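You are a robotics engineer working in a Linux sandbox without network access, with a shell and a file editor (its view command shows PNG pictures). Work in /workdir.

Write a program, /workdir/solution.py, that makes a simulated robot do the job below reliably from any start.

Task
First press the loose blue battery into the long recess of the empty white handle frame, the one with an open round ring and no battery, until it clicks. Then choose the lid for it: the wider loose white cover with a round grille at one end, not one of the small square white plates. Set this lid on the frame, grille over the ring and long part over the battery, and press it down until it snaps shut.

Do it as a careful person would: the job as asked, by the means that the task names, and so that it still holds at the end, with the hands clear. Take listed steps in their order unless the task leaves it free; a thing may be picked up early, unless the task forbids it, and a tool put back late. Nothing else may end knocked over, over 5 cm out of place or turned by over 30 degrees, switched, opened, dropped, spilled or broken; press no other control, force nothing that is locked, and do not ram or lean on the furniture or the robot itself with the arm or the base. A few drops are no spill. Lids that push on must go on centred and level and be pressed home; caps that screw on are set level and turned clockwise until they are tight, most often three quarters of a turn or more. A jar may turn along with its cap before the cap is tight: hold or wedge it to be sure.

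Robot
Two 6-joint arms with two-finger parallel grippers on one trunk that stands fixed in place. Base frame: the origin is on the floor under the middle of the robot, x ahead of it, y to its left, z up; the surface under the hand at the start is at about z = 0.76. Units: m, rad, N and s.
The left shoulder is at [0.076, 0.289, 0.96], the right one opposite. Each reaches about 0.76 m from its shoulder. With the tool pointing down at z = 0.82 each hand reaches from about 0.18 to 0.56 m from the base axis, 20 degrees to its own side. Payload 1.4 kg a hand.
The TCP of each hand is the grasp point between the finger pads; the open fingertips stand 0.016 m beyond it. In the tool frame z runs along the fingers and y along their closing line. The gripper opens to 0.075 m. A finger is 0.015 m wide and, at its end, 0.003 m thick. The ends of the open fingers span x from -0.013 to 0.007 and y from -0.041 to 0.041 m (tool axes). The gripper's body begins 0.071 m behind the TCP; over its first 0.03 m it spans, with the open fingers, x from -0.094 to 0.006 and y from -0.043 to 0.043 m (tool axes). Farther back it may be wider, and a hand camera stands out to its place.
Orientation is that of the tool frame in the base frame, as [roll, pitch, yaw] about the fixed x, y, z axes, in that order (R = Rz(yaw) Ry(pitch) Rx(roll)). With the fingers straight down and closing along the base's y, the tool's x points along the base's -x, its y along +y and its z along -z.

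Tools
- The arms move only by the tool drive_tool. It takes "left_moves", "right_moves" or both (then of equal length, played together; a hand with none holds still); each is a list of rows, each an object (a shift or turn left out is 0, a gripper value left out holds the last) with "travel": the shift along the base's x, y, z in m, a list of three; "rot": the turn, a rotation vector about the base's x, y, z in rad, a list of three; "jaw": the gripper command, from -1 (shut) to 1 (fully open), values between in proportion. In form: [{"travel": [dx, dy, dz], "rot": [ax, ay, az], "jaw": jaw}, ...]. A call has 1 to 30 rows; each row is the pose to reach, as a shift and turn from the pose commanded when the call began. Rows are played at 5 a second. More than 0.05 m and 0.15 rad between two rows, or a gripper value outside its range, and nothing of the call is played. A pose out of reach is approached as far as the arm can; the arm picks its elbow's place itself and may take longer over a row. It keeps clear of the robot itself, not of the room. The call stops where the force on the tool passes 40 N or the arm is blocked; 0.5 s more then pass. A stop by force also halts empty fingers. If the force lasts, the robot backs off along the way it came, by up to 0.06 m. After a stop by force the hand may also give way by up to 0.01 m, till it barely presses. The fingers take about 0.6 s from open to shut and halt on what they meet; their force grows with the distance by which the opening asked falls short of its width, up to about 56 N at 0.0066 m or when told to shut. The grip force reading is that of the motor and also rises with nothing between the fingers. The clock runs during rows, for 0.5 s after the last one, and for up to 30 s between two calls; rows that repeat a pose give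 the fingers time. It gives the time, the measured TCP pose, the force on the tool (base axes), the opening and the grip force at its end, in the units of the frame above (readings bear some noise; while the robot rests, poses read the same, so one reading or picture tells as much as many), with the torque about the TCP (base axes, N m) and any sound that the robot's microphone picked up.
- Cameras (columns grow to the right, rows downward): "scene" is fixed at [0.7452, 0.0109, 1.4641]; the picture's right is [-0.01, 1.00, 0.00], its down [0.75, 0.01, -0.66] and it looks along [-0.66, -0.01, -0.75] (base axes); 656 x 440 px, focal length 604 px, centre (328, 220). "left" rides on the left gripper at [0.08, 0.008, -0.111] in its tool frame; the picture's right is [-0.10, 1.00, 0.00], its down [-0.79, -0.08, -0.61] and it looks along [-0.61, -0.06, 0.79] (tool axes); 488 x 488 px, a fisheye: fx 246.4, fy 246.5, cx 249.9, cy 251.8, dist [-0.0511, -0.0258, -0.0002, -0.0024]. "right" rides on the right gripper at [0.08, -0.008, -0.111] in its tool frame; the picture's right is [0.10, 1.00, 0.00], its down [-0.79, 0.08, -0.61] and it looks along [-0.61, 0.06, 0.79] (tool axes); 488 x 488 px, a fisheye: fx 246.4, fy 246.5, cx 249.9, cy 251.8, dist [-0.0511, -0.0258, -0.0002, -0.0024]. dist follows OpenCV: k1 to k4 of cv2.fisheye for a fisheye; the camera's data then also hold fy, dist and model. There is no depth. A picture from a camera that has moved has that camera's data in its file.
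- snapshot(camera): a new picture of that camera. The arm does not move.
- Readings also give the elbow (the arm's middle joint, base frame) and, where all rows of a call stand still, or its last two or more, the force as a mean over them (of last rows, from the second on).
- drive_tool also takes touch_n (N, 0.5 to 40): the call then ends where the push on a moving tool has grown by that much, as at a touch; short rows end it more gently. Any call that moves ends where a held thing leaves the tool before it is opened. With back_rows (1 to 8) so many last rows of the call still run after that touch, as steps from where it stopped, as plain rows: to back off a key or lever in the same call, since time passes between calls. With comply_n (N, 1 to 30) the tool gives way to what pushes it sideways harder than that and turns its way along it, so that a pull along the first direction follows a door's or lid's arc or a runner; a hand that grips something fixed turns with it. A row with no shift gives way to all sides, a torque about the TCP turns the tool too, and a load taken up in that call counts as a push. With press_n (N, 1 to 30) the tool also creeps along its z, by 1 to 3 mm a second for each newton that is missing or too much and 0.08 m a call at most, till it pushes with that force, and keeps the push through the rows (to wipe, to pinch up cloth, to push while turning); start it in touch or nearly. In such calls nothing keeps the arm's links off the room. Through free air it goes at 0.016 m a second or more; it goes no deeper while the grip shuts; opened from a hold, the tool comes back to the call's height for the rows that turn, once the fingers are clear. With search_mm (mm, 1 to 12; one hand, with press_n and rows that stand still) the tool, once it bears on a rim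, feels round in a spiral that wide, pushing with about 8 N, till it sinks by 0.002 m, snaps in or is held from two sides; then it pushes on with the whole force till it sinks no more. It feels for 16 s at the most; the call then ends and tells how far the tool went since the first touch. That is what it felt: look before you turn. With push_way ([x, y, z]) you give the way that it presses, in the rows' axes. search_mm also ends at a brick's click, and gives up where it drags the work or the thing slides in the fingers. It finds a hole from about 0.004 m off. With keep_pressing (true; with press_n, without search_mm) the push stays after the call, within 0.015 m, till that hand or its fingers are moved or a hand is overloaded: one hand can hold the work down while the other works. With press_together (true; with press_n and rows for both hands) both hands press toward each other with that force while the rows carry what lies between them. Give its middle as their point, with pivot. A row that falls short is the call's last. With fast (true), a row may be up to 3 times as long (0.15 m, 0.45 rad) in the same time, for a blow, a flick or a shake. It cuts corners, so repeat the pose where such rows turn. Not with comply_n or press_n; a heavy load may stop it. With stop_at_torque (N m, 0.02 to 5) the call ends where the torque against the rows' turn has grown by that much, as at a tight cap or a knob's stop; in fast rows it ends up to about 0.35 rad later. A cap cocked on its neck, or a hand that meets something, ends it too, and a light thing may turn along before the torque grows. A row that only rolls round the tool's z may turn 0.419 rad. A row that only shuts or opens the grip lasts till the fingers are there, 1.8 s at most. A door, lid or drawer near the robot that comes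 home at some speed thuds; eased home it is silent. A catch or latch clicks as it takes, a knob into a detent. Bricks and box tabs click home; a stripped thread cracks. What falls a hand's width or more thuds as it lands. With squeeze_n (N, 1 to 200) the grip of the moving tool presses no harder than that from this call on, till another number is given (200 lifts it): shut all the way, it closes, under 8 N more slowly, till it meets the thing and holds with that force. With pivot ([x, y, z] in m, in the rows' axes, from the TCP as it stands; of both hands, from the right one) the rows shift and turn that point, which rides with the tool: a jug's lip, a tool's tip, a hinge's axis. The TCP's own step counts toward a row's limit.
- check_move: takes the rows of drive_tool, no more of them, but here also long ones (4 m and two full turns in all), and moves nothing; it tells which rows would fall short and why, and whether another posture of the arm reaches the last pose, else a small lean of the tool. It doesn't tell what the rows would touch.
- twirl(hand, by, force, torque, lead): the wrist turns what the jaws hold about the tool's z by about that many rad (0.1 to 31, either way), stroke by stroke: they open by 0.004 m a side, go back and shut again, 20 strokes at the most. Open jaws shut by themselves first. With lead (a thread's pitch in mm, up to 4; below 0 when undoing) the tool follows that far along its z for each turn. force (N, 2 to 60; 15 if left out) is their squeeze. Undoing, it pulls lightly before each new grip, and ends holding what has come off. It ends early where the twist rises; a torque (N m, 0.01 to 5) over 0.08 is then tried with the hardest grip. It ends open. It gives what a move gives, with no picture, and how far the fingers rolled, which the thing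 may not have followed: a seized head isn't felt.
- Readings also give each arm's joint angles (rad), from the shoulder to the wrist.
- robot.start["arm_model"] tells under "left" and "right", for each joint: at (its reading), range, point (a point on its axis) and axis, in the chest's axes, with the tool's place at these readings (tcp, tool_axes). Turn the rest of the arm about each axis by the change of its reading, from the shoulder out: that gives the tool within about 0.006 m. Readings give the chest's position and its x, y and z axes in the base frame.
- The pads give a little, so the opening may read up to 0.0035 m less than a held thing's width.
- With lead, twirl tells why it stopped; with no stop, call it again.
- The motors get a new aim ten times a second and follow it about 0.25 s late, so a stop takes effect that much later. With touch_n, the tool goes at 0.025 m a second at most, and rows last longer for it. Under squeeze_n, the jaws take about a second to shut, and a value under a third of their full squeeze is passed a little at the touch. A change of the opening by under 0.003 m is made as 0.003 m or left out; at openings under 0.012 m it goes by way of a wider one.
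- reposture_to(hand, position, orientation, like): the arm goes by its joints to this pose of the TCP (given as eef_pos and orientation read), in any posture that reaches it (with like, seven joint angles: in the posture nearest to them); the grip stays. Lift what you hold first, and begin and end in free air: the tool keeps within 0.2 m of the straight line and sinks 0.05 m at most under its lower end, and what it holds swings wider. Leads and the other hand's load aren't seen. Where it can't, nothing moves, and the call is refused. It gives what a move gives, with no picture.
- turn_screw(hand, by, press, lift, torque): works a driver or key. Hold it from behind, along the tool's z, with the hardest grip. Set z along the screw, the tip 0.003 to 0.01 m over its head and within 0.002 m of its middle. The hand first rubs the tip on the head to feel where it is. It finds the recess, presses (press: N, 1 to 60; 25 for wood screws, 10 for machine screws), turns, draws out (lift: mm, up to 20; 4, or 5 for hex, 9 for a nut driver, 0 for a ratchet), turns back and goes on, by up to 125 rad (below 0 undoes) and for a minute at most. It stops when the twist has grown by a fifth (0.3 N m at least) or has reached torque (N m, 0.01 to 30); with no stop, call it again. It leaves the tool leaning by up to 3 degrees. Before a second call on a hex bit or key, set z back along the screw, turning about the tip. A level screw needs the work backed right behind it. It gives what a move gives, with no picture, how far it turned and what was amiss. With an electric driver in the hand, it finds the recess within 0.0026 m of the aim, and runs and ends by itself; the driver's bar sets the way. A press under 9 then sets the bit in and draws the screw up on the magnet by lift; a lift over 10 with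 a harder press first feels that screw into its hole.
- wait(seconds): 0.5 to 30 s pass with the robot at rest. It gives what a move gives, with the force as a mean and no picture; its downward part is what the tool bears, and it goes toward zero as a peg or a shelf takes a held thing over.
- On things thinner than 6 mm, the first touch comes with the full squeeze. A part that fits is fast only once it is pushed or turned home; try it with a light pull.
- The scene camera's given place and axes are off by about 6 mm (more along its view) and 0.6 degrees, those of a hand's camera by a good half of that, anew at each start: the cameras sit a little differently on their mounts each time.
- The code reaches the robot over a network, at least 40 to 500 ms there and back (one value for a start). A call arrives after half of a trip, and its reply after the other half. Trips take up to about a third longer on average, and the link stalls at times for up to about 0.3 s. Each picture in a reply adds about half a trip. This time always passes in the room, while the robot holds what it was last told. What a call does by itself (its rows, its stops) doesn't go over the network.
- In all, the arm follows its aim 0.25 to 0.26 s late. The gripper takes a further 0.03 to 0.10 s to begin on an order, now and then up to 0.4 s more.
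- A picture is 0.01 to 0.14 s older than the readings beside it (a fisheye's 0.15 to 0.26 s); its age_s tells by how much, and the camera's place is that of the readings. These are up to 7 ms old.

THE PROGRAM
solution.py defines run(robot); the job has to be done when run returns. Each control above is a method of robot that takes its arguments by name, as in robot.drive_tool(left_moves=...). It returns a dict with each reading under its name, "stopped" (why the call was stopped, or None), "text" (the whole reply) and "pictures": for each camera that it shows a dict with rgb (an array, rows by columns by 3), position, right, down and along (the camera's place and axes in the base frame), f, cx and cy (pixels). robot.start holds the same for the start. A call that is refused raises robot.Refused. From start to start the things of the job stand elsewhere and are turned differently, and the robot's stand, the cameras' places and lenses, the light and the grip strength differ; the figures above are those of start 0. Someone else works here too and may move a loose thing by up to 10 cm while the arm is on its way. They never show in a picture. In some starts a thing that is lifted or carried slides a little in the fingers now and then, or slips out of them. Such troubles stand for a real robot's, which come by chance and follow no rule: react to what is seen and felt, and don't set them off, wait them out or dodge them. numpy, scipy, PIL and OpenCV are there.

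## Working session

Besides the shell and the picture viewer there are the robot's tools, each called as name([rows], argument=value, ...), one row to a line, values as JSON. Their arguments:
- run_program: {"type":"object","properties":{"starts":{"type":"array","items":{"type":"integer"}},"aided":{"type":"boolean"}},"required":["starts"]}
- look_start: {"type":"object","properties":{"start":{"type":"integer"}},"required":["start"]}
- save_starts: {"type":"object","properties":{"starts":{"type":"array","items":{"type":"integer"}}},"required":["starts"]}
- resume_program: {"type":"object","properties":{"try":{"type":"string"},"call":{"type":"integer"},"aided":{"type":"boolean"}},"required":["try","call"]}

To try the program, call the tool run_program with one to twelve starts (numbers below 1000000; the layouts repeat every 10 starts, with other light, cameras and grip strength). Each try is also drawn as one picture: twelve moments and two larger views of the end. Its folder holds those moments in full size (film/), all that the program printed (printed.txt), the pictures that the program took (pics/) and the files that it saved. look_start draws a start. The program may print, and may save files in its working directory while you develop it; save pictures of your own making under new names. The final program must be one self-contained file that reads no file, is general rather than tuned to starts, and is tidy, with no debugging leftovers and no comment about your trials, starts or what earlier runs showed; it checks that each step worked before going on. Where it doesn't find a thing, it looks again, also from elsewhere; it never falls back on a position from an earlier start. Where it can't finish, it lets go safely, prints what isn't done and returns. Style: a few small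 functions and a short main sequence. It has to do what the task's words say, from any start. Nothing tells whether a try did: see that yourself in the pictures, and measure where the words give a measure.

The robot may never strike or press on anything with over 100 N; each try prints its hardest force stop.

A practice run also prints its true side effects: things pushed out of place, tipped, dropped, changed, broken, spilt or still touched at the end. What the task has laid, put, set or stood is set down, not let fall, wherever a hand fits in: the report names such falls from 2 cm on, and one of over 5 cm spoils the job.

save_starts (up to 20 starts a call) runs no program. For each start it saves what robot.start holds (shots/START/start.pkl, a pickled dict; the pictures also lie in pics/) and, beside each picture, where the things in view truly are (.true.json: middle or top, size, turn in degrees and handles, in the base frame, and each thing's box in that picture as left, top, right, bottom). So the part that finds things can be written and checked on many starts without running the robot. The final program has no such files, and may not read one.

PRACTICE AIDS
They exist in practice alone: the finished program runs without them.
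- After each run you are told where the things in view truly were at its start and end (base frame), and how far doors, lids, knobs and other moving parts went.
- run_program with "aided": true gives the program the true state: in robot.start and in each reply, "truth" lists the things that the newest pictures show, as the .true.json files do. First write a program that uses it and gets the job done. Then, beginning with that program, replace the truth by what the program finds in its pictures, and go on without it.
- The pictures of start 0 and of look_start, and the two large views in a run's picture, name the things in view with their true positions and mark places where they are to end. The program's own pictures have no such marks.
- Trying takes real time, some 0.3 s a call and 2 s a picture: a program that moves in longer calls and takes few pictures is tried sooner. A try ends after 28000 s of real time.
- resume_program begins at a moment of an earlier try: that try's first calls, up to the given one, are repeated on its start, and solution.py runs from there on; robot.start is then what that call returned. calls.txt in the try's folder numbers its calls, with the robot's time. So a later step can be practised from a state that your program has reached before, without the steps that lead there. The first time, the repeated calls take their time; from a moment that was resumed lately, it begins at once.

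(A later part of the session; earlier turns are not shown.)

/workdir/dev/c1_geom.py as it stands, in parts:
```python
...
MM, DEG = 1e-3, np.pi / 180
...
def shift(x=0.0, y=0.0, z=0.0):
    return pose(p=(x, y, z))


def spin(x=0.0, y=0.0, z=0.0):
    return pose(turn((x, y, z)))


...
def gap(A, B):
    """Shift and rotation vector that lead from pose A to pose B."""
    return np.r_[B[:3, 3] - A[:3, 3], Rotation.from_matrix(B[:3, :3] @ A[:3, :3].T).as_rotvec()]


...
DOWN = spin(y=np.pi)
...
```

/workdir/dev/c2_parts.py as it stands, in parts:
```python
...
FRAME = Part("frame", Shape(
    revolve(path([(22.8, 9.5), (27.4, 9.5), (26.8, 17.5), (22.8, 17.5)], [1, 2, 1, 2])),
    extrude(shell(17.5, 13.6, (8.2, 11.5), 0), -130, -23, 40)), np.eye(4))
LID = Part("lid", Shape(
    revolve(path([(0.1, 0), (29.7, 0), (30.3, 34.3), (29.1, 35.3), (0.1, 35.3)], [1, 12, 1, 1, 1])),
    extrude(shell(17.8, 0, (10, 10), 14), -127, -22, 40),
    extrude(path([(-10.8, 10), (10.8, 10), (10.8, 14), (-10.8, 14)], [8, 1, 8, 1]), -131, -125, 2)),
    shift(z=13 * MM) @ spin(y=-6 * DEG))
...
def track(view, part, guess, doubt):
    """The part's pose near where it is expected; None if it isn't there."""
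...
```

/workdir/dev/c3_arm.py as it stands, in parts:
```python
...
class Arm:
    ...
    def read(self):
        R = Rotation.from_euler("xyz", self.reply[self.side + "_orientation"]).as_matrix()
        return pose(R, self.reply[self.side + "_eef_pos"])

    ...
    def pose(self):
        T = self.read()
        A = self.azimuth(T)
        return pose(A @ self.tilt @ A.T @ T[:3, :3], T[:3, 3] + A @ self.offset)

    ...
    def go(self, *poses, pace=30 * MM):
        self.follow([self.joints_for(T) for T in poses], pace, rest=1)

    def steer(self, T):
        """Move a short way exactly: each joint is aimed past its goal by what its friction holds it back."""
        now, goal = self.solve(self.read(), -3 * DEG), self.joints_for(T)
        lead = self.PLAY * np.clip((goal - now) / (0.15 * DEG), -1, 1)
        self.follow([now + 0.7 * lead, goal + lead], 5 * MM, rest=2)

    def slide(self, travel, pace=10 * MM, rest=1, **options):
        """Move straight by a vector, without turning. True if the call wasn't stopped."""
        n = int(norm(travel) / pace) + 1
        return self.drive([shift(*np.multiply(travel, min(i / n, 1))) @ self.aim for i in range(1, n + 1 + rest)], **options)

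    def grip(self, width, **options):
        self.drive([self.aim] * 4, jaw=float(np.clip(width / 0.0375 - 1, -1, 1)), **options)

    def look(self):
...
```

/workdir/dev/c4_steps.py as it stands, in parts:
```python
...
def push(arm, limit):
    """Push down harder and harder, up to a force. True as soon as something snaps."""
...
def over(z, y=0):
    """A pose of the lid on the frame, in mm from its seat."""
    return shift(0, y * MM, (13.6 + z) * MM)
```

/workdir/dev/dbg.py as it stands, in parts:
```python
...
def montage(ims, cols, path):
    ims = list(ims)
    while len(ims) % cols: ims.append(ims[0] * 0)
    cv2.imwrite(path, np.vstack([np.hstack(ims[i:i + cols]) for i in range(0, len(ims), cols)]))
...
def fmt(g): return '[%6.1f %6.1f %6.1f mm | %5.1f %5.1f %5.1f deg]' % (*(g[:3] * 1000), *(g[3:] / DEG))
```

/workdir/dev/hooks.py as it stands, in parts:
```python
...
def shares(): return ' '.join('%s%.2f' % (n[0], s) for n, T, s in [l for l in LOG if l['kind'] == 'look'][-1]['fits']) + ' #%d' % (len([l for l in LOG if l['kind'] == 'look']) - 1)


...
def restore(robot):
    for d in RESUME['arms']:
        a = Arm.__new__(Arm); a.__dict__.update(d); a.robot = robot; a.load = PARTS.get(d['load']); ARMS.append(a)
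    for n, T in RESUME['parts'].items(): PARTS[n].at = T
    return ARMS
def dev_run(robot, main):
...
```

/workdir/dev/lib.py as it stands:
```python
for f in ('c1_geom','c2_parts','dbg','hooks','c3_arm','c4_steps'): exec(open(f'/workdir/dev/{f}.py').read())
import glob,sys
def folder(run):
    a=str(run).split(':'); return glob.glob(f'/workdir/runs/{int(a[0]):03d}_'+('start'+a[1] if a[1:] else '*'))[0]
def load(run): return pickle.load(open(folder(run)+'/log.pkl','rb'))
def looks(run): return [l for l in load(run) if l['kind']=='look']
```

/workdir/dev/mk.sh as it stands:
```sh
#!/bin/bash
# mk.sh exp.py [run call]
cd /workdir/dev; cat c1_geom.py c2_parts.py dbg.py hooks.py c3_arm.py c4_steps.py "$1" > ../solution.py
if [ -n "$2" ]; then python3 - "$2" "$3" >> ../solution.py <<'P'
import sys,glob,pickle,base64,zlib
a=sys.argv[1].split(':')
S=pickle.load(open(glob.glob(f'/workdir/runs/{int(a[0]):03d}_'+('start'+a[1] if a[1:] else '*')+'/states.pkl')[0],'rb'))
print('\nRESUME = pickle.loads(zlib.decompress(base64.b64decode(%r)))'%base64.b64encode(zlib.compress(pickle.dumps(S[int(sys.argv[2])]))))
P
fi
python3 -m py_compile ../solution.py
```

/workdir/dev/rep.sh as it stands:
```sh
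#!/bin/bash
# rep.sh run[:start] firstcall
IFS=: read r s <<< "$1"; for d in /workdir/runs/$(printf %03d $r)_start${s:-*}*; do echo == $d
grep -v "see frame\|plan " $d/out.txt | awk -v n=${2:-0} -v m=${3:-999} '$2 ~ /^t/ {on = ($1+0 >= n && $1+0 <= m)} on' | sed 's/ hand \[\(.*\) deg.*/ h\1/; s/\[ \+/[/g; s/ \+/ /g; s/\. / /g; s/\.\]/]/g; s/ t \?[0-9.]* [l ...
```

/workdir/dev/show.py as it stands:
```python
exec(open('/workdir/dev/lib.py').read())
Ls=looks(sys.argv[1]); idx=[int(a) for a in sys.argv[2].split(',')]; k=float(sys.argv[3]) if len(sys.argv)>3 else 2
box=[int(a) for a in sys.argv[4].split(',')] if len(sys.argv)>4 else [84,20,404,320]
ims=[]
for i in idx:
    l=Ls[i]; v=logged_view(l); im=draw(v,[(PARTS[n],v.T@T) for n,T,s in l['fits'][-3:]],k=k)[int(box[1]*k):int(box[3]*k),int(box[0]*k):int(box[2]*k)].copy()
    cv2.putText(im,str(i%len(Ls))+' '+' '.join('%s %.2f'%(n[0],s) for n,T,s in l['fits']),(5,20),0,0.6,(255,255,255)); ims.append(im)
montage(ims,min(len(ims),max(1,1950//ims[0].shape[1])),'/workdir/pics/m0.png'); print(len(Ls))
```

run_program(starts=[13], aided=true)

```text
start 13: the program ran to its end; ended at 122 s after 93 calls; force stops 0; side effects: none; picture: runs/021_start13/film.png
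truly, at the start (base frame, m): handle frame middle [0.369, 0.003, 0.771], turned 90.0 degrees; rear shell middle [0.387, -0.2, 0.779], turned 90.0 degrees; battery cell middle [0.335, 0.17, 0.769], turned 90.0 degrees; screw tray middle [0.619, 0.028, 0.773], turned 94.0 degrees; screw tray middle [0.638, 0.115, 0.773], turned 96.0 degrees; driver bit middle [0.623, 0.315, 0.778], turned to 0.0 degrees (shut 0.0, open 360.0); vane wheel middle [0.438, 0.47, 0.783], turned to 0.0 degrees (shut 0.0, open 360.0); fan rotor middle [0.588, -0.422, 0.793], turned to 0.0 degrees (shut 0.0, open 360.0); motor housing middle [0.588, -0.422, 0.773], turned -135.0 degrees
truly, at the end (base frame, m): handle frame middle [0.374, 0.004, 0.771], turned 89.0 degrees; rear shell middle [0.373, 0.004, 0.784], turned 89.0 degrees; battery cell middle [0.409, 0.003, 0.771], turned 88.0 degrees; screw tray middle [0.619, 0.028, 0.773], turned 94.0 degrees; air speed tester middle [0.497, 0.508, 0.778], turned 90.0 degrees; screw tray middle [0.638, 0.115, 0.773], turned 96.0 degrees; driver bit middle [0.623, 0.315, 0.778], turned to 0.0 degrees (shut 0.0, open 360.0)
truly, parts that move: driver bit turns from 0 (shut) to 360 (open) degrees: 0 at the start, 0 to 0 on the way, 0 at the end; vane wheel turns from 0 (shut) to 360 (open) degrees: 0 at the start, 0 to 0 on the way, 0 at the end; fan rotor turns from 0 (shut) to 360 (open) degrees: 0 at the start, 0 to 0 on the way, 0 at the end; driver lever turns from 0 (shut) to 7 (open) degrees: -0 at the start, -0 to -0 on the way, -0 at the end; fan button slides from 0 (shut) to 1 (open) mm: -0 at the start, -0 to -0 on the way, -0 at the end; fan rotor turns from 0 (shut) to 360 (open) degrees: 0 at the start, 0 to 0 on the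 way, 0 at the end; fan rotor turns from 0 (shut) to 360 (open) degrees: 0 at the start, 0 to 0 on the way, 0 at the end
SNAP True
SNAP False
```

```bash
cd /workdir; NOB=1 dev/rep.sh 21 44
```

```text
== /workdir/runs/021_start13

 44 off[1 -2 21] F[-0 0 7] w10.1 F[322 3] 180
 45 off[2 -2 24] F[-1 0 8] w10.4 ['heard: snap'] F[322 3] 180
 46 off[1 -3 32] F[-5 3 10] w10.4 F[322 3] 180
 47 off[-2 2 -7] F[-3 2 -2] w10.1 F[322 3] 180
SNAP True
 48 off[3 3 -4] F[2 0 -0] w10.1 F[322 3] 180
 49 off[1 -0 3] F[-4 -6 -0] w74.9 F[322 3] 180
 51 off[1 1 -3] F[1 0 -1] w10.1 F[322 3] 180
 52 off[1 -0 3] F[-4 -5 0] w74.9 F[322 3] 180
 53 off[-1 -0 -1] F[4 2 -0] w74.9 F[322 3] 180
 see lid l0.98 #18 fix [-0.1 0.4 -1.4 | 1.4 0.3 -0.2] moved [-4.8 -3.5] 0.3
 55 off[2 0 5] F[-0 1 3] w74.9 F[322 3] 180
 see lid l0.95 #19 fix [-0.0 0.1 -0.3 | 0.3 0.2 -0.0] moved [0.2 -0.8] -0.1
 57 off[1 1 4] F[-1 0 2] w74.9 F[322 3] 180
 see lid l0.98 #20 fix [0.0 -0.1 -0.2 | -0.2 -0.1 0.0] moved [-0.8 0.7] -0.1
 59 off[0 1 4] F[-0 1 2] w63.0 F[322 3] 180
 60 off[-0 0 4] F[-1 0 2] w53.6 F[322 3] 180
 62 off[-3 -1 -4] F[-0 0 -2] w53.6 F[322 3] 180
 64 off[-1 2 3] F[-1 -3 -0] w58.3 F[322 3] 180 r[-51.5 -1 55 ] y-1 t1 z29 rel [-0.2 -2.6 44.0 | 0.3 -0.8 -0.5] h 2.9 2.8 35.2 | 0.1 -0.6 -89.7
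 66 off[-1 -0 -6] F[2 4 -1] w58.7 F[322 3] 180 r[-49.5 2 50 ] y-1 t1 z25 rel [0.6 1.4 40.7 | -0.5 -0.9 0.3] h 2.9 2.2 34.8 | 0.5 -0.3 -89.9
 68 off[1 -0 5] F[-0 -2 2] w58.7 F[322 3] 180 r[-49.5 2 45 ] y-1 t1 z21 rel [0.2 2.8 38.9 | -1.2 -0.7 -0.2] h 3.0 1.6 34.7 | 1.3 0.5 -89.7
 70 off[-0 -1 3] F[-2 -4 1] w58.7 F[322 8] 180 r[-49.5 3 36 ] y-1 t2 z11 rel [-0.7 2.1 22.5 | -0.6 0.1 -0.1] h 2.9 2.2 35.4 | 1.6 0.2 -89.4
 72 off[-0 -1 2] F[-2 -5 -0] w58.7 F[322 3] 180 r[-47.5 -3 37 ] y-1 t2 z12 rel [2.3 -2.7 28.2 | 0.6 -0.4 -0.1] h 2.9 1.9 34.9 | 1.1 0.2 -89.5
 74 off[-3 0 -4] F[2 3 -1] w58.7 F[322 3] 180 r[-46.5 -1 30 ] y0 t2 z4 rel [3.1 -1.1 21.1 | -0.4 0.3 0.1] h 2.7 2.3 35.5 | 1.7 0.3 -89.2
 76 off[-1 1 4] F[-4 -2 0] w58.7 F[322 3] 180 r[-49.5 0 29 ] y0 t2 z3 rel [0.4 1.0 21.7 | -0.1 0.2 0.3] h 2.8 2.0 35.3 | 1.7 0.2 -89.5
 78 off[-0 -0 7] F[-3 -3 3] w58.7 F[322 4] 180 r[-49.5 0 25 ] y-1 t2 z0 rel [1.3 -0.2 17.7 | -1.0 -0.0 0.1] h 2.9 2.0 35.3 | 2.2 0.8 -89.4
 80 off[-0 -0 12] F[-3 -3 4] w58.7 F[322 4] 180 r[-49.5 0 25 ] y-1 t2 z0
 81 off[-0 -0 17] F[-3 -4 8] w58.7 F[323 5] 179 r[-49.5 0 25 ] y0 t2 z0
 82 off[-0 -1 22] F[-1 -2 9] w58.7 F[323 5] 179 r[-49.5 1 24 ] y0 t0 z0
 83 off[-0 -1 28] F[-2 -2 11] w58.7 F[323 5] 179 r[-49.5 1 24 ] y0 t0 z0
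 84 off[-1 -1 34] F[-2 -0 13] w58.7 F[323 5] 179 r[-49.5 1 24 ] y0 t0 z0
 85 off[-0 -1 39] F[-4 -5 16] w58.7 F[323 5] 179 r[-49.5 1 24 ] y0 t0 z0
 86 off[-1 -1 45] F[-3 -2 19] w58.7 F[323 5] 179 r[-49.5 1 24 ] y0 t0 z0
 87 off[-1 -1 50] F[-4 -3 21] w58.7 F[323 5] 179 r[-49.5 1 24 ] y0 t1 z0
SNAP False
 89 off[-0 1 4] F[1 1 2] w58.7 F[323 5] 179 r[-49.5 1 25 ] y0 t1 z0
 90 off[-0 1 4] F[-1 -0 2] w74.5 F[323 5] 179 r[-50.5 0 24 ] y0 t0 z-1
 91 off[-1 -2 -8] F[-0 -0 -2] w74.5 F[323 5] 179 r[-50.5 0 24 ] y0 t0 z-1
```

```bash
cd /workdir; cat > dev/e13.py <<'E'


def run(robot):
    dev_run(robot, main)

def main(robot):
    arms = restore(robot); arm = arms[1]
    F = FRAME.at
    hand = pose((inv(F) @ arm.pose())[:3, :3])
    arm.grip(0.012)
    # side views
    for lean in (35,):
        arm.go(F @ shift(-0.06, 0, 0.09) @ hand)
        arm.go(F @ shift(-0.06, 0, 0.06) @ hand @ spin(y=-lean * DEG)); arm.look()
    arm.go(F @ shift(-0.065, 0, 0.07) @ hand); arm.look()
    top = lambda x, h: F @ shift(x * MM, 0, h * MM) @ hand @ shift(0.002, 0, -0.016)
    arm.steer(top(-70, 36)); arm.look()
    arm.steer(top(-70, 26)); arm.look()
    print('SNAP', push(arm, 30)); arm.look()
    arm.go(top(-70, 60)); arm.look()
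    arm.go(F @ shift(-0.06, 0, 0.06) @ hand @ spin(y=-35 * DEG)); arm.look()
E
bash dev/mk.sh e13.py 21 92; tail -3 runs/021*/calls.txt
```

```text
91 121.6 s drive_tool
92 121.7 s snapshot
93 121.8 s snapshot
```

resume_program(try="021_start13", call=92, aided=true)

```text
start 13: the program ran to its end; ended at 161 s after 31 calls; force stops 0; side effects: none; picture: runs/022_start13/film.png
truly, at the start (base frame, m): handle frame middle [0.369, 0.003, 0.771], turned 90.0 degrees; rear shell middle [0.387, -0.2, 0.779], turned 90.0 degrees; battery cell middle [0.335, 0.17, 0.769], turned 90.0 degrees; screw tray middle [0.619, 0.028, 0.773], turned 94.0 degrees; screw tray middle [0.638, 0.115, 0.773], turned 96.0 degrees; driver bit middle [0.623, 0.315, 0.778], turned to 0.0 degrees (shut 0.0, open 360.0); vane wheel middle [0.438, 0.47, 0.783], turned to 0.0 degrees (shut 0.0, open 360.0); fan rotor middle [0.588, -0.422, 0.793], turned to 0.0 degrees (shut 0.0, open 360.0); motor housing middle [0.588, -0.422, 0.773], turned -135.0 degrees
truly, at the end (base frame, m): handle frame middle [0.377, 0.003, 0.771], turned 89.0 degrees; rear shell middle [0.376, 0.003, 0.784], turned 89.0 degrees; battery cell middle [0.412, 0.003, 0.771], turned 88.0 degrees; small screw middle [0.612, -0.004, 0.78], turned 133.0 degrees; screw tray middle [0.619, 0.028, 0.773], turned 94.0 degrees; vane wheel middle [0.438, 0.47, 0.783], turned to 0.0 degrees (shut 0.0, open 360.0); screw tray middle [0.638, 0.115, 0.773], turned 96.0 degrees; air speed tester middle [0.497, 0.508, 0.778], turned 90.0 degrees; cell charger plug middle [0.438, 0.66, 0.83], turned 90.0 degrees; driver bit middle [0.623, 0.315, 0.778], turned to 0.0 degrees (shut 0.0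, open 360.0); cell charger cord middle [0.484, 0.7, 0.769]
truly, parts that move: driver bit turns from 0 (shut) to 360 (open) degrees: 0 at the start, 0 to 0 on the way, 0 at the end; vane wheel turns from 0 (shut) to 360 (open) degrees: 0 at the start, 0 to 0 on the way, 0 at the end; fan rotor turns from 0 (shut) to 360 (open) degrees: 0 at the start, 0 to 0 on the way, 0 at the end; driver lever turns from 0 (shut) to 7 (open) degrees: -0 at the start, -0 to -0 on the way, -0 at the end
SNAP False
```

```bash
cd /workdir; NOB=1 dev/rep.sh 22; python3 dev/show.py 22 0,1,2,3,4,5,6 1.2 44,20,444,340
```

```text
== /workdir/runs/022_start13

 93 off[-1 -2 -6] F[2 2 -0] w12.2 F[323 5] 179 r[-50.5 0 24 ] y0 t0 z-1
 94 off[0 3 3] F[-5 -5 -1] w12.2 F[323 5] 179 r[-50.5 0 24 ] y0 t0 z-1
 95 off[-2 -0 -5] F[4 3 -1] w12.2 F[323 5] 179 r[-50.5 0 24 ] y0 t0 z-1
 97 off[0 -1 2] F[-4 -5 0] w12.2 F[323 5] 179 r[-50.5 0 24 ] y0 t0 z-1
 99 off[-4 1 3] F[-4 -4 1] w12.2 F[323 5] 179 r[-50.5 0 24 ] y0 t0 z-1
101 off[-1 1 7] F[-4 -4 1] w12.2 F[323 5] 179
103 off[-0 1 12] F[-1 -1 4] w12.2 F[323 5] 179
104 off[-0 1 18] F[-0 -0 6] w12.2 F[323 5] 179
105 off[-0 1 23] F[2 3 9] w12.2 F[323 5] 179
106 off[-0 1 29] F[-2 -1 10] w12.2 F[323 5] 179
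107 off[0 1 34] F[1 3 12] w12.2 F[324 5] 179
108 off[0 1 40] F[1 3 15] w12.2 F[324 5] 179
109 off[0 1 45] F[-2 -0 15] w12.2 F[324 4] 179
110 off[0 1 51] F[-4 -2 17] w12.2 F[325 4] 179
111 off[0 1 57] F[-6 -4 18] w12.2 F[325 4] 179
112 off[1 2 62] F[-3 -1 22] w12.2 F[325 4] 179
113 off[1 2 67] F[-2 1 24] w12.2 F[325 4] 179
114 off[1 2 73] F[-3 -1 26] w12.2 F[326 4] 179
115 off[1 2 79] F[-5 -2 26] w12.2 F[326 4] 179
116 off[1 2 84] F[-6 -3 30] w12.6 F[326 4] 179
117 off[1 2 89] F[-5 -2 31] w12.6 F[326 4] 179
SNAP False
119 off[-3 -4 -10] F[0 1 -2] w12.2 F[326 4] 179 r[-50.5 0 24 ] y0 t0 z-1
121 off[-1 -1 -5] F[5 4 -1] w12.2 F[326 4] 179 r[-50.5 0 24 ] y0 t0 z-1

7
```

View /workdir/pics/m0.png

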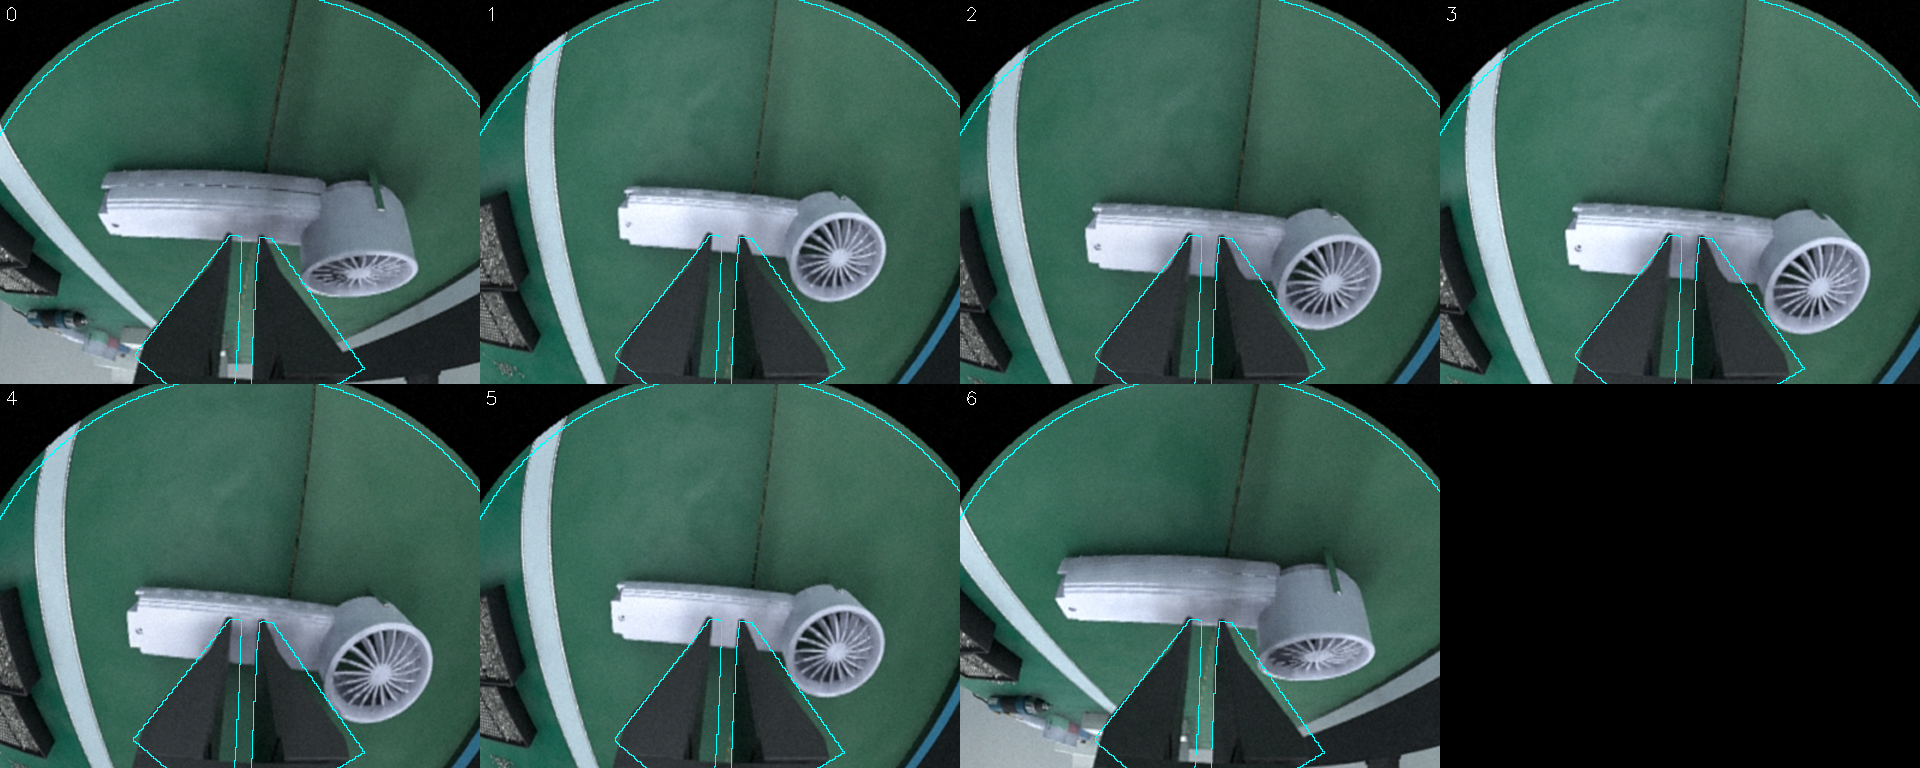

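```bash
cd /workdir; python3 - <<'E'
exec(open('/workdir/dev/lib.py').read())
L=looks(22)
ims=[cv2.resize(L[i]['picture']['rgb'][140:290,110:410,::-1],None,fx=3.2,fy=3.2,interpolation=cv2.INTER_CUBIC) for i in (0,6,2,3,4,5)]
montage(ims,2,'/workdir/pics/m0.png')
for l in load(22):
    if l['kind']=='drive':
        t=[x for x in l['reply']['truth'] if x['name'] in('rear shell','handle frame')]
        print(l['reply']['clock'],l['reply'].get('heard'),l['reply']['right_eef_pos'],[(x['centre'],x['tilt'],x['foot_top_z']) for x in t])
E
```

```text
123.5 None [0.313, 0.0076, 0.8558] [([0.374, 0.004, 0.771], 0, [0.76, 0.781]), ([0.373, 0.004, 0.784], 0, [0.759, 0.808])]
125.1 None [0.3788, 0.012, 0.8529] [([0.374, 0.004, 0.771], 0, [0.76, 0.781]), ([0.373, 0.004, 0.784], 0, [0.759, 0.808])]
127.7 None [0.3768, 0.0092, 0.8142] [([0.374, 0.004, 0.771], 0, [0.76, 0.781]), ([0.373, 0.004, 0.784], 0, [0.759, 0.808])]
130.4 None [0.3837, 0.0088, 0.8315] [([0.374, 0.004, 0.771], 0, [0.76, 0.781]), ([0.373, 0.004, 0.784], 0, [0.759, 0.808])]
132.7 None [0.3854, 0.0051, 0.8086] [([0.374, 0.004, 0.771], 0, [0.76, 0.781]), ([0.373, 0.004, 0.784], 0, [0.759, 0.808])]
134.4 None [0.387, 0.0074, 0.8034] [([0.374, 0.004, 0.771], 0, [0.76, 0.781]), ([0.373, 0.004, 0.784], 0, [0.759, 0.808])]
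135.9 None [0.3878, 0.0074, 0.8026] [([0.374, 0.004, 0.771], 0, [0.76, 0.781]), ([0.373, 0.004, 0.784], 1, [0.759, 0.809])]
137.3 None [0.3878, 0.0074, 0.8022] [([0.374, 0.004, 0.771], 0, [0.76, 0.781]), ([0.373, 0.004, 0.784], 1, [0.759, 0.809])]
138.7 None [0.3879, 0.0075, 0.8016] [([0.374, 0.004, 0.77], 0, [0.76, 0.781]), ([0.373, 0.004, 0.784], 1, [0.759, 0.809])]
140.0 None [0.388, 0.0073, 0.8011] [([0.374, 0.004, 0.77], 0, [0.76, 0.781]), ([0.374, 0.004, 0.784], 1, [0.759, 0.809])]
141.4 None [0.3883, 0.0073, 0.8005] [([0.375, 0.004, 0.77], 0, [0.76, 0.781]), ([0.374, 0.004, 0.784], 1, [0.759, 0.808])]
142.9 None [0.3884, 0.0073, 0.8001] [([0.375, 0.004, 0.77], 0, [0.76, 0.781]), ([0.374, 0.004, 0.783], 1, [0.759, 0.808])]
144.6 None [0.3884, 0.0072, 0.7995] [([0.375, 0.003, 0.77], 0, [0.76, 0.781]), ([0.374, 0.004, 0.783], 1, [0.759, 0.808])]
145.9 None [0.3882, 0.0075, 0.7991] [([0.376, 0.003, 0.77], 0, [0.76, 0.781]), ([0.375, 0.004, 0.783], 1, [0.759, 0.808])]
147.3 None [0.3885, 0.0074, 0.7987] [([0.376, 0.003, 0.77], 0, [0.76, 0.781]), ([0.375, 0.004, 0.783], 1, [0.759, 0.808])]
148.7 None [0.3889, 0.0079, 0.798] [([0.376, 0.003, 0.77], 0, [0.76, 0.781]), ([0.375, 0.004, 0.783], 1, [0.758, 0.808])]
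150.1 None [0.389, 0.008, 0.7976] [([0.376, 0.003, 0.77], 0, [0.76, 0.781]), ([0.375, 0.004, 0.783], 1, [0.758, 0.808])]
151.5 None [0.3889, 0.0077, 0.7972] [([0.377, 0.003, 0.77], 0, [0.76, 0.781]), ([0.376, 0.004, 0.783], 1, [0.758, 0.808])]
152.8 None [0.3891, 0.0077, 0.7967] [([0.377, 0.003, 0.77], 0, [0.76, 0.781]), ([0.376, 0.004, 0.783], 1, [0.758, 0.808])]
154.2 None [0.3896, 0.0081, 0.7962] [([0.377, 0.003, 0.77], 0, [0.76, 0.781]), ([0.376, 0.004, 0.783], 1, [0.758, 0.808])]
155.6 None [0.3896, 0.0079, 0.7947] [([0.377, 0.003, 0.77], 0, [0.76, 0.781]), ([0.376, 0.004, 0.783], 1, [0.758, 0.808])]
157.5 None [0.3857, 0.0038, 0.8259] [([0.377, 0.003, 0.771], 0, [0.76, 0.781]), ([0.376, 0.003, 0.784], 0, [0.759, 0.808])]
160.2 None [0.3776, 0.0086, 0.8144] [([0.377, 0.003, 0.771], 0, [0.76, 0.781]), ([0.376, 0.003, 0.784], 0, [0.759, 0.808])]
```

View /workdir/pics/m0.png

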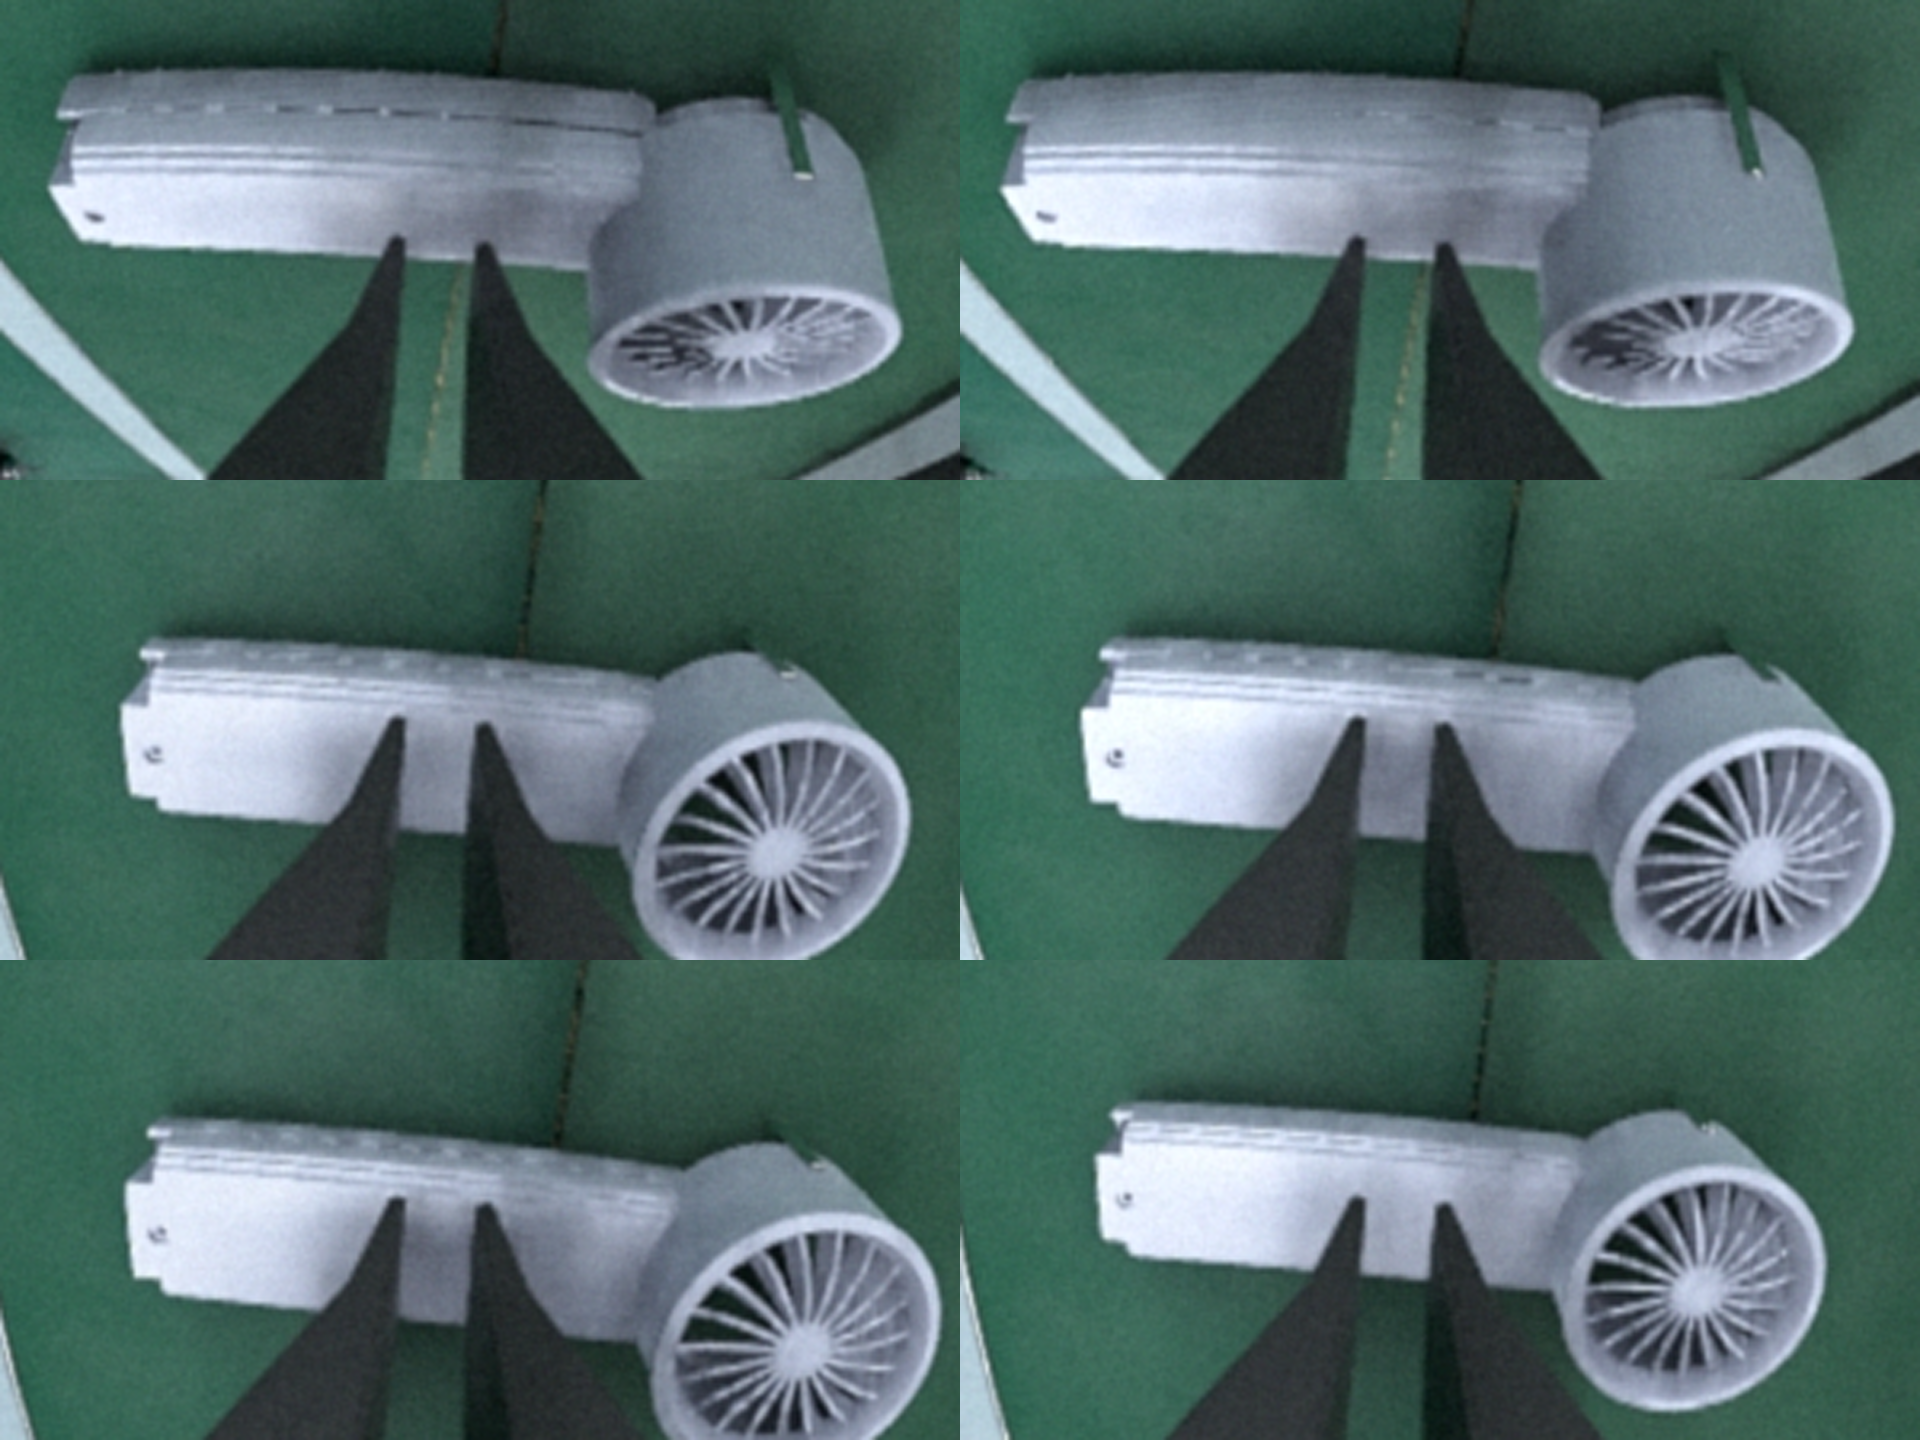

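```bash
cd /workdir; tail -3 runs/022*/calls.txt; cat > dev/e14.py <<'E'


def run(robot):
    dev_run(robot, main)

def main(robot):
    arms = restore(robot); arm = arms[1]
    F = FRAME.at
    hold = shift(z=0.035) @ spin(z=-90 * DEG) @ DOWN
    arm.go(F @ shift(-0.03, 0, 0.10) @ hold @ shift(z=0.035)); arm.grip(0.075)
    arm.go(F @ over(25) @ hold); v = arm.look(); T = track(v, LID, F @ over(0), (10 * MM, 2 * DEG)); print('lid', shares(), fmt(gap(F @ over(0), T)))
    arm.steer(T @ hold); arm.grip(0.063); arm.grip(0.051)
    for i in range(2): arm.steer(shift(z=0.008) @ arm.pose()); arm.look()
E
bash dev/mk.sh e14.py 22 122
```

```text
121 160.2 s drive_tool
122 160.3 s snapshot
123 160.4 s snapshot
```

resume_program(try="022_start13", call=122, aided=true)

```text
start 13: the program ran to its end; ended at 175 s after 12 calls; force stops 0; side effects: shell is still touched; picture: runs/023_start13/film.png
truly, at the start (base frame, m): handle frame middle [0.369, 0.003, 0.771], turned 90.0 degrees; rear shell middle [0.387, -0.2, 0.779], turned 90.0 degrees; battery cell middle [0.335, 0.17, 0.769], turned 90.0 degrees; screw tray middle [0.619, 0.028, 0.773], turned 94.0 degrees; screw tray middle [0.638, 0.115, 0.773], turned 96.0 degrees; driver bit middle [0.623, 0.315, 0.778], turned to 0.0 degrees (shut 0.0, open 360.0); vane wheel middle [0.438, 0.47, 0.783], turned to 0.0 degrees (shut 0.0, open 360.0); fan rotor middle [0.588, -0.422, 0.793], turned to 0.0 degrees (shut 0.0, open 360.0); motor housing middle [0.588, -0.422, 0.773], turned -135.0 degrees
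truly, at the end (base frame, m): handle frame middle [0.379, 0.003, 0.771], turned 89.0 degrees; rear shell middle [0.376, 0.002, 0.795], turned 89.0 degrees; vane wheel middle [0.438, 0.47, 0.783], turned to 0.0 degrees (shut 0.0, open 360.0); screw tray middle [0.619, 0.028, 0.773], turned 94.0 degrees; screw tray middle [0.638, 0.115, 0.773], turned 96.0 degrees; air speed tester middle [0.497, 0.508, 0.778], turned 90.0 degrees; driver bit middle [0.623, 0.315, 0.778], turned to 0.0 degrees (shut 0.0, open 360.0); fan rotor middle [0.745, -0.123, 0.793], turned to 0.0 degrees (shut 0.0, open 360.0); motor housing middle [0.745, -0.123, 0.773], turned 142.0 degrees
truly, parts that move: driver bit turns from 0 (shut) to 360 (open) degrees: 0 at the start, 0 to 0 on the way, 0 at the end; vane wheel turns from 0 (shut) to 360 (open) degrees: 0 at the start, 0 to 0 on the way, 0 at the end; fan rotor turns from 0 (shut) to 360 (open) degrees: 0 at the start, 0 to 0 on the way, 0 at the end
```

```bash
cd /workdir; dev/rep.sh 23
```

```text
== /workdir/runs/023_start13

123 off[0 -1 3] F[-3 -4 -0] w12.2 F[326 4] 179 r[-50.5 0 24 ] y0 t0 z-1
124 off[1 -0 4] F[-4 -4 -0] w74.9 F[326 4] 179 r[-50.5 0 24 ] y0 t0 z-1
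125 off[1 -2 -4] F[4 5 -0] w74.9 F[326 4] 179 r[-50.5 0 24 ] y0 t0 z-1
lid l0.73 #0 [1.9 -0.7 5.7 | 1.3 1.5 0.2]
127 off[2 2 3] F[-1 1 1] w74.9 F[326 4] 179 r[-50.5 0 24 ] y0 t0 z-1
128 off[1 1 3] F[-2 -2 2] w62.6 F[327 5] 179 r[-50.5 1 24 ] y0 t0 z-1
129 off[1 1 3] F[1 2 0] w58.7 F[328 5] 179 r[-49.5 1 24 ] y0 t0 z0
130 off[-2 -1 -7] F[2 2 -2] w58.7 F[328 4] 179 r[-50.5 -1 30 ] y0 t0 z5
132 off[-3 -4 -9] F[0 0 -2] w58.7 F[328 4] 179 r[-48.5 1.1 34 ] y0 t0 z10
```

```bash
cd /workdir; cat > dev/e13.py <<'E'


def run(robot):
    dev_run(robot, main)

def main(robot):
    arms = restore(robot); arm = arms[1]
    F = FRAME.at
    hand = pose((inv(F) @ arm.pose())[:3, :3])
    arm.grip(0.0)
    arm.go(F @ shift(-0.06, 0, 0.09) @ hand)
    arm.go(F @ shift(-0.065, 0, 0.07) @ hand); arm.look()
    top = lambda x, h: F @ shift(x * MM, 0, h * MM) @ hand @ shift(0.002, 0, -0.016)
    for x in -50, -110, -75:
        arm.go(top(x, 42))
        arm.steer(top(x, 26))
        for i in range(9):
            if not arm.slide([0, 0, -0.012], pace=4 * MM, rest=3) or arm.snapped or arm.reply['right_contact_force'][2] > 36: break
        print('SNAP', x, arm.snapped, arm.reply['right_contact_force'], arm.stop); arm.look()
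        arm.go(top(x, 45))
        if arm.snapped: break
    arm.go(F @ shift(-0.06, 0, 0.06) @ hand @ spin(y=-35 * DEG)); arm.look()
E
bash dev/mk.sh e13.py 21 92
```

```text
(no output)
```

resume_program(try="021_start13", call=92, aided=true)

```text
start 13: the program ran to its end; ended at 194 s after 45 calls; force stops 0; side effects: shell is still touched; picture: runs/024_start13/film.png
truly, at the start (base frame, m): handle frame middle [0.369, 0.003, 0.771], turned 90.0 degrees; rear shell middle [0.387, -0.2, 0.779], turned 90.0 degrees; battery cell middle [0.335, 0.17, 0.769], turned 90.0 degrees; screw tray middle [0.619, 0.028, 0.773], turned 94.0 degrees; screw tray middle [0.638, 0.115, 0.773], turned 96.0 degrees; driver bit middle [0.623, 0.315, 0.778], turned to 0.0 degrees (shut 0.0, open 360.0); vane wheel middle [0.438, 0.47, 0.783], turned to 0.0 degrees (shut 0.0, open 360.0); fan rotor middle [0.588, -0.422, 0.793], turned to 0.0 degrees (shut 0.0, open 360.0); motor housing middle [0.588, -0.422, 0.773], turned -135.0 degrees
truly, at the end (base frame, m): handle frame middle [0.383, 0.025, 0.771], turned 80.0 degrees; rear shell middle [0.381, 0.025, 0.784], turned 81.0 degrees; screw tray middle [0.619, 0.028, 0.773], turned 94.0 degrees; vane wheel middle [0.438, 0.47, 0.783], turned to 0.0 degrees (shut 0.0, open 360.0); screw tray middle [0.638, 0.115, 0.773], turned 96.0 degrees; air speed tester middle [0.497, 0.508, 0.778], turned 90.0 degrees; fan rotor middle [0.745, -0.123, 0.793], turned to 0.0 degrees (shut 0.0, open 360.0); motor housing middle [0.745, -0.123, 0.773], turned 142.0 degrees; driver bit middle [0.623, 0.315, 0.778], turned to 0.0 degrees (shut 0.0, open 360.0)
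truly, parts that move: driver bit turns from 0 (shut) to 360 (open) degrees: 0 at the start, 0 to 0 on the way, 0 at the end; vane wheel turns from 0 (shut) to 360 (open) degrees: 0 at the start, 0 to 0 on the way, 0 at the end; fan rotor turns from 0 (shut) to 360 (open) degrees: 0 at the start, 0 to 0 on the way, 0 at the end; driver lever turns from 0 (shut) to 7 (open) degrees: -0 at the start, -0 to -0 on the way, -0 at the end
SNAP -50 False [-1.1, -0.5, 4.9] stopped in row 5 (right hand): the arm was blocked (hand on something outside); the commanded pose is now the measured one
SNAP -110 False [-2.4, -1.2, 4.5] stopped in row 4 (right hand): the arm was blocked (hand on something outside); the commanded pose is now the measured one
SNAP -75 False [-1.4, -0.9, 3.4] stopped in row 6 (right hand): the arm was blocked (hand on something outside); the commanded pose is now the measured one
```

```bash
cd /workdir; NOB=1 dev/rep.sh 24
```

```text
== /workdir/runs/024_start13

 93 off[-2 -2 -6] F[1 1 -1] w0.0 F[323 5] 179 r[-50.5 0 24 ] y0 t0 z-1
 94 off[1 3 3] F[-5 -5 0] w0.0 F[323 5] 179 r[-50.5 0 24 ] y0 t0 z-1
 95 off[0 4 6] F[3 3 1] w0.0 F[323 5] 179 r[-50.5 0 24 ] y0 t0 z-1
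 97 off[-0 -2 -6] F[4 4 -1] w0.0 F[323 5] 179 r[-50.5 0 24 ] y0 t0 z-1
 98 off[2 2 5] F[1 -1 2] w0.0 F[323 5] 179 r[-50.5 0 24 ] y0 t1 z-1
 99 off[3 2 16] F[3 4 7] w0.0 F[323 5] 179 r[-50.5 0 24 ] y0 t1 z-1
100 off[3 1 27] F[2 3 10] w0.0 F[323 5] 179 r[-50.5 0 24 ] y0 t1 z-1
101 off[3 1 38] F[1 2 15] w0.0 F[323 5] 179 r[-50.5 0 23 ] y0 t1 z-1
102 off[3 1 49] F[-2 -1 18] w0.0 F[324 5] 179 r[-50.5 0 23 ] y0 t1 z-1
103 off[4 1 60] F[-5 -5 20] w0.0 F[324 5] 179 r[-50.5 0 23 ] y0 t1 z-1
104 off[4 1 71] F[-4 -1 26] w0.0 F[324 5] 179 r[-50.5 0 23 ] y0 t1 z-2
105 off[4 1 82] F[-4 -2 30] w0.0 F[325 5] 179 r[-50.5 0 23 ] y0 t1 z-2
106 off[3 0 89] F[-7 -3 32] w0.0 F[325 5] 179 r[-50.5 0 23 ] y0 t1 z-2
107 off[-4 -10 111] F[-1 -0 5] w0.0 ['stops so far: 1', 'stopped in row 5 (right hand): the arm F[325 5] 179 r[-50.5 1 24 ] y0 t1 z-1
SNAP -50 False [-1.1, -0.5, 4.9] stopped in row 5 (right hand): the arm was blocked (hand on something outside); the commanded pose is now the measured one
109 off[3 1 -20] F[2 1 -2] w0.0 ['stops so far: 1'] F[325 29] 169 r[-50.3 -0.8 24 ] y0 t1 z-1
110 off[8 12 -6] F[-10 -9 -0] w0.0 ['stops so far: 1'] F[325 29] 169 r[-50.3 -0.8 24 ] y0 t0 z-1
111 off[15 23 8] F[-2 -0 4] w0.0 ['stops so far: 1'] F[325 29] 169 r[-50.5 0.2 24 ] y0 t1 z-1
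112 off[16 23 19] F[-1 1 8] w0.0 ['stops so far: 1'] F[325 29] 169 r[-50.5 0.2 24 ] y0 t1 z-2
113 off[16 23 30] F[-1 0 12] w0.0 ['stops so far: 1'] F[326 29] 169 r[-50.5 0.2 24 ] y-1 t1 z-2
114 off[16 22 41] F[-5 -3 15] w0.0 ['stops so far: 1'] F[326 28] 169 r[-50.3 -0.8 24 ] y-1 t1 z-2
115 off[17 23 52] F[0 3 18] w0.0 ['stops so far: 1'] F[327 28] 169 r[-50.5 0.2 24 ] y-1 t1 z-2
116 off[18 23 63] F[-6 -4 20] w0.0 ['stops so far: 1'] F[328 28] 169 r[-50.5 0.2 24 ] y-1 t2 z-2
117 off[19 23 74] F[-4 1 25] w0.0 ['stops so far: 1'] F[329 28] 169 r[-50.3 -0.8 24 ] y-1 t2 z-2
118 off[20 24 85] F[-6 -2 29] w0.0 ['stops so far: 1'] F[330 28] 169 r[-51.3 -1 24 ] y0 t2 z-3
119 off[21 23 93] F[-6 -1 30] w0.0 ['stops so far: 1'] F[332 28] 169 r[-50.3 -0.8 24 ] y0 t2 z-3
120 off[16 16 115] F[-2 -1 4] w0.0 ['stops so far: 2', 'stopped in row 4 (right hand): the arm F[333 29] 169 r[-50.5 0.2 24 ] y-1 t1 z-2
SNAP -110 False [-2.4, -1.2, 4.5] stopped in row 4 (right hand): the arm was blocked (hand on something outside); the commanded pose is now the measured one
122 off[6 8 -16] F[4 4 -1] w0.0 ['stops so far: 2'] F[333 28] 169 r[-50.5 0.2 24 ] y-1 t1 z-1
123 off[11 5 -13] F[5 4 1] w0.0 ['stops so far: 2'] F[329 29] 168 r[-50.5 0.2 24 ] y0 t1 z-1
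124 off[15 8 7] F[4 2 6] w0.0 ['stops so far: 2'] F[329 29] 168 r[-50.5 0.2 24 ] y0 t1 z-2
125 off[15 8 18] F[3 4 11] w0.0 ['stops so far: 2'] F[329 29] 168 r[-50.5 0.2 24 ] y0 t1 z-2
126 off[15 9 29] F[0 -0 13] w0.0 ['stops so far: 2'] F[330 29] 168 r[-49.3 -0.6 24 ] y0 t1 z-2
127 off[16 8 40] F[-4 -3 17] w0.0 ['stops so far: 2'] F[330 29] 168 r[-49.3 -0.6 24 ] y0 t1 z-2
128 off[16 8 51] F[-3 -2 20] w0.0 ['stops so far: 2'] F[330 30] 168 r[-50.5 0.2 23 ] y0 t1 z-2
129 off[17 8 62] F[-6 -4 24] w0.0 ['stops so far: 2'] F[331 30] 168 r[-49.5 0.4 23 ] y0 t1 z-2
130 off[18 8 73] F[-6 -5 28] w0.0 ['stops so far: 2'] F[331 30] 168 r[-50.5 0.2 23 ] y0 t1 z-2
131 off[18 8 81] F[-5 -3 29] w0.0 ['stops so far: 2'] F[331 29] 169 r[-50.3 -0.8 23 ] y-1 t1 z-2
132 off[14 1 101] F[-1 -1 3] w0.0 ['stops so far: 3', 'stopped in row 6 (right hand): the arm F[331 30] 169 r[-50.3 -0.8 24 ] y0 t1 z-1
SNAP -75 False [-1.4, -0.9, 3.4] stopped in row 6 (right hand): the arm was blocked (hand on something outside); the commanded pose is now the measured one
134 off[2 1 -19] F[4 5 -0] w0.0 ['stops so far: 3'] F[332 29] 172 r[-50.5 0.1 24 ] y0 t1 z-1
135 off[8 2 -12] F[0 -2 1] w0.0 ['stops so far: 3'] F[332 34] 170 r[-49.5 0.3 24 ] y1 t1 z-1
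```

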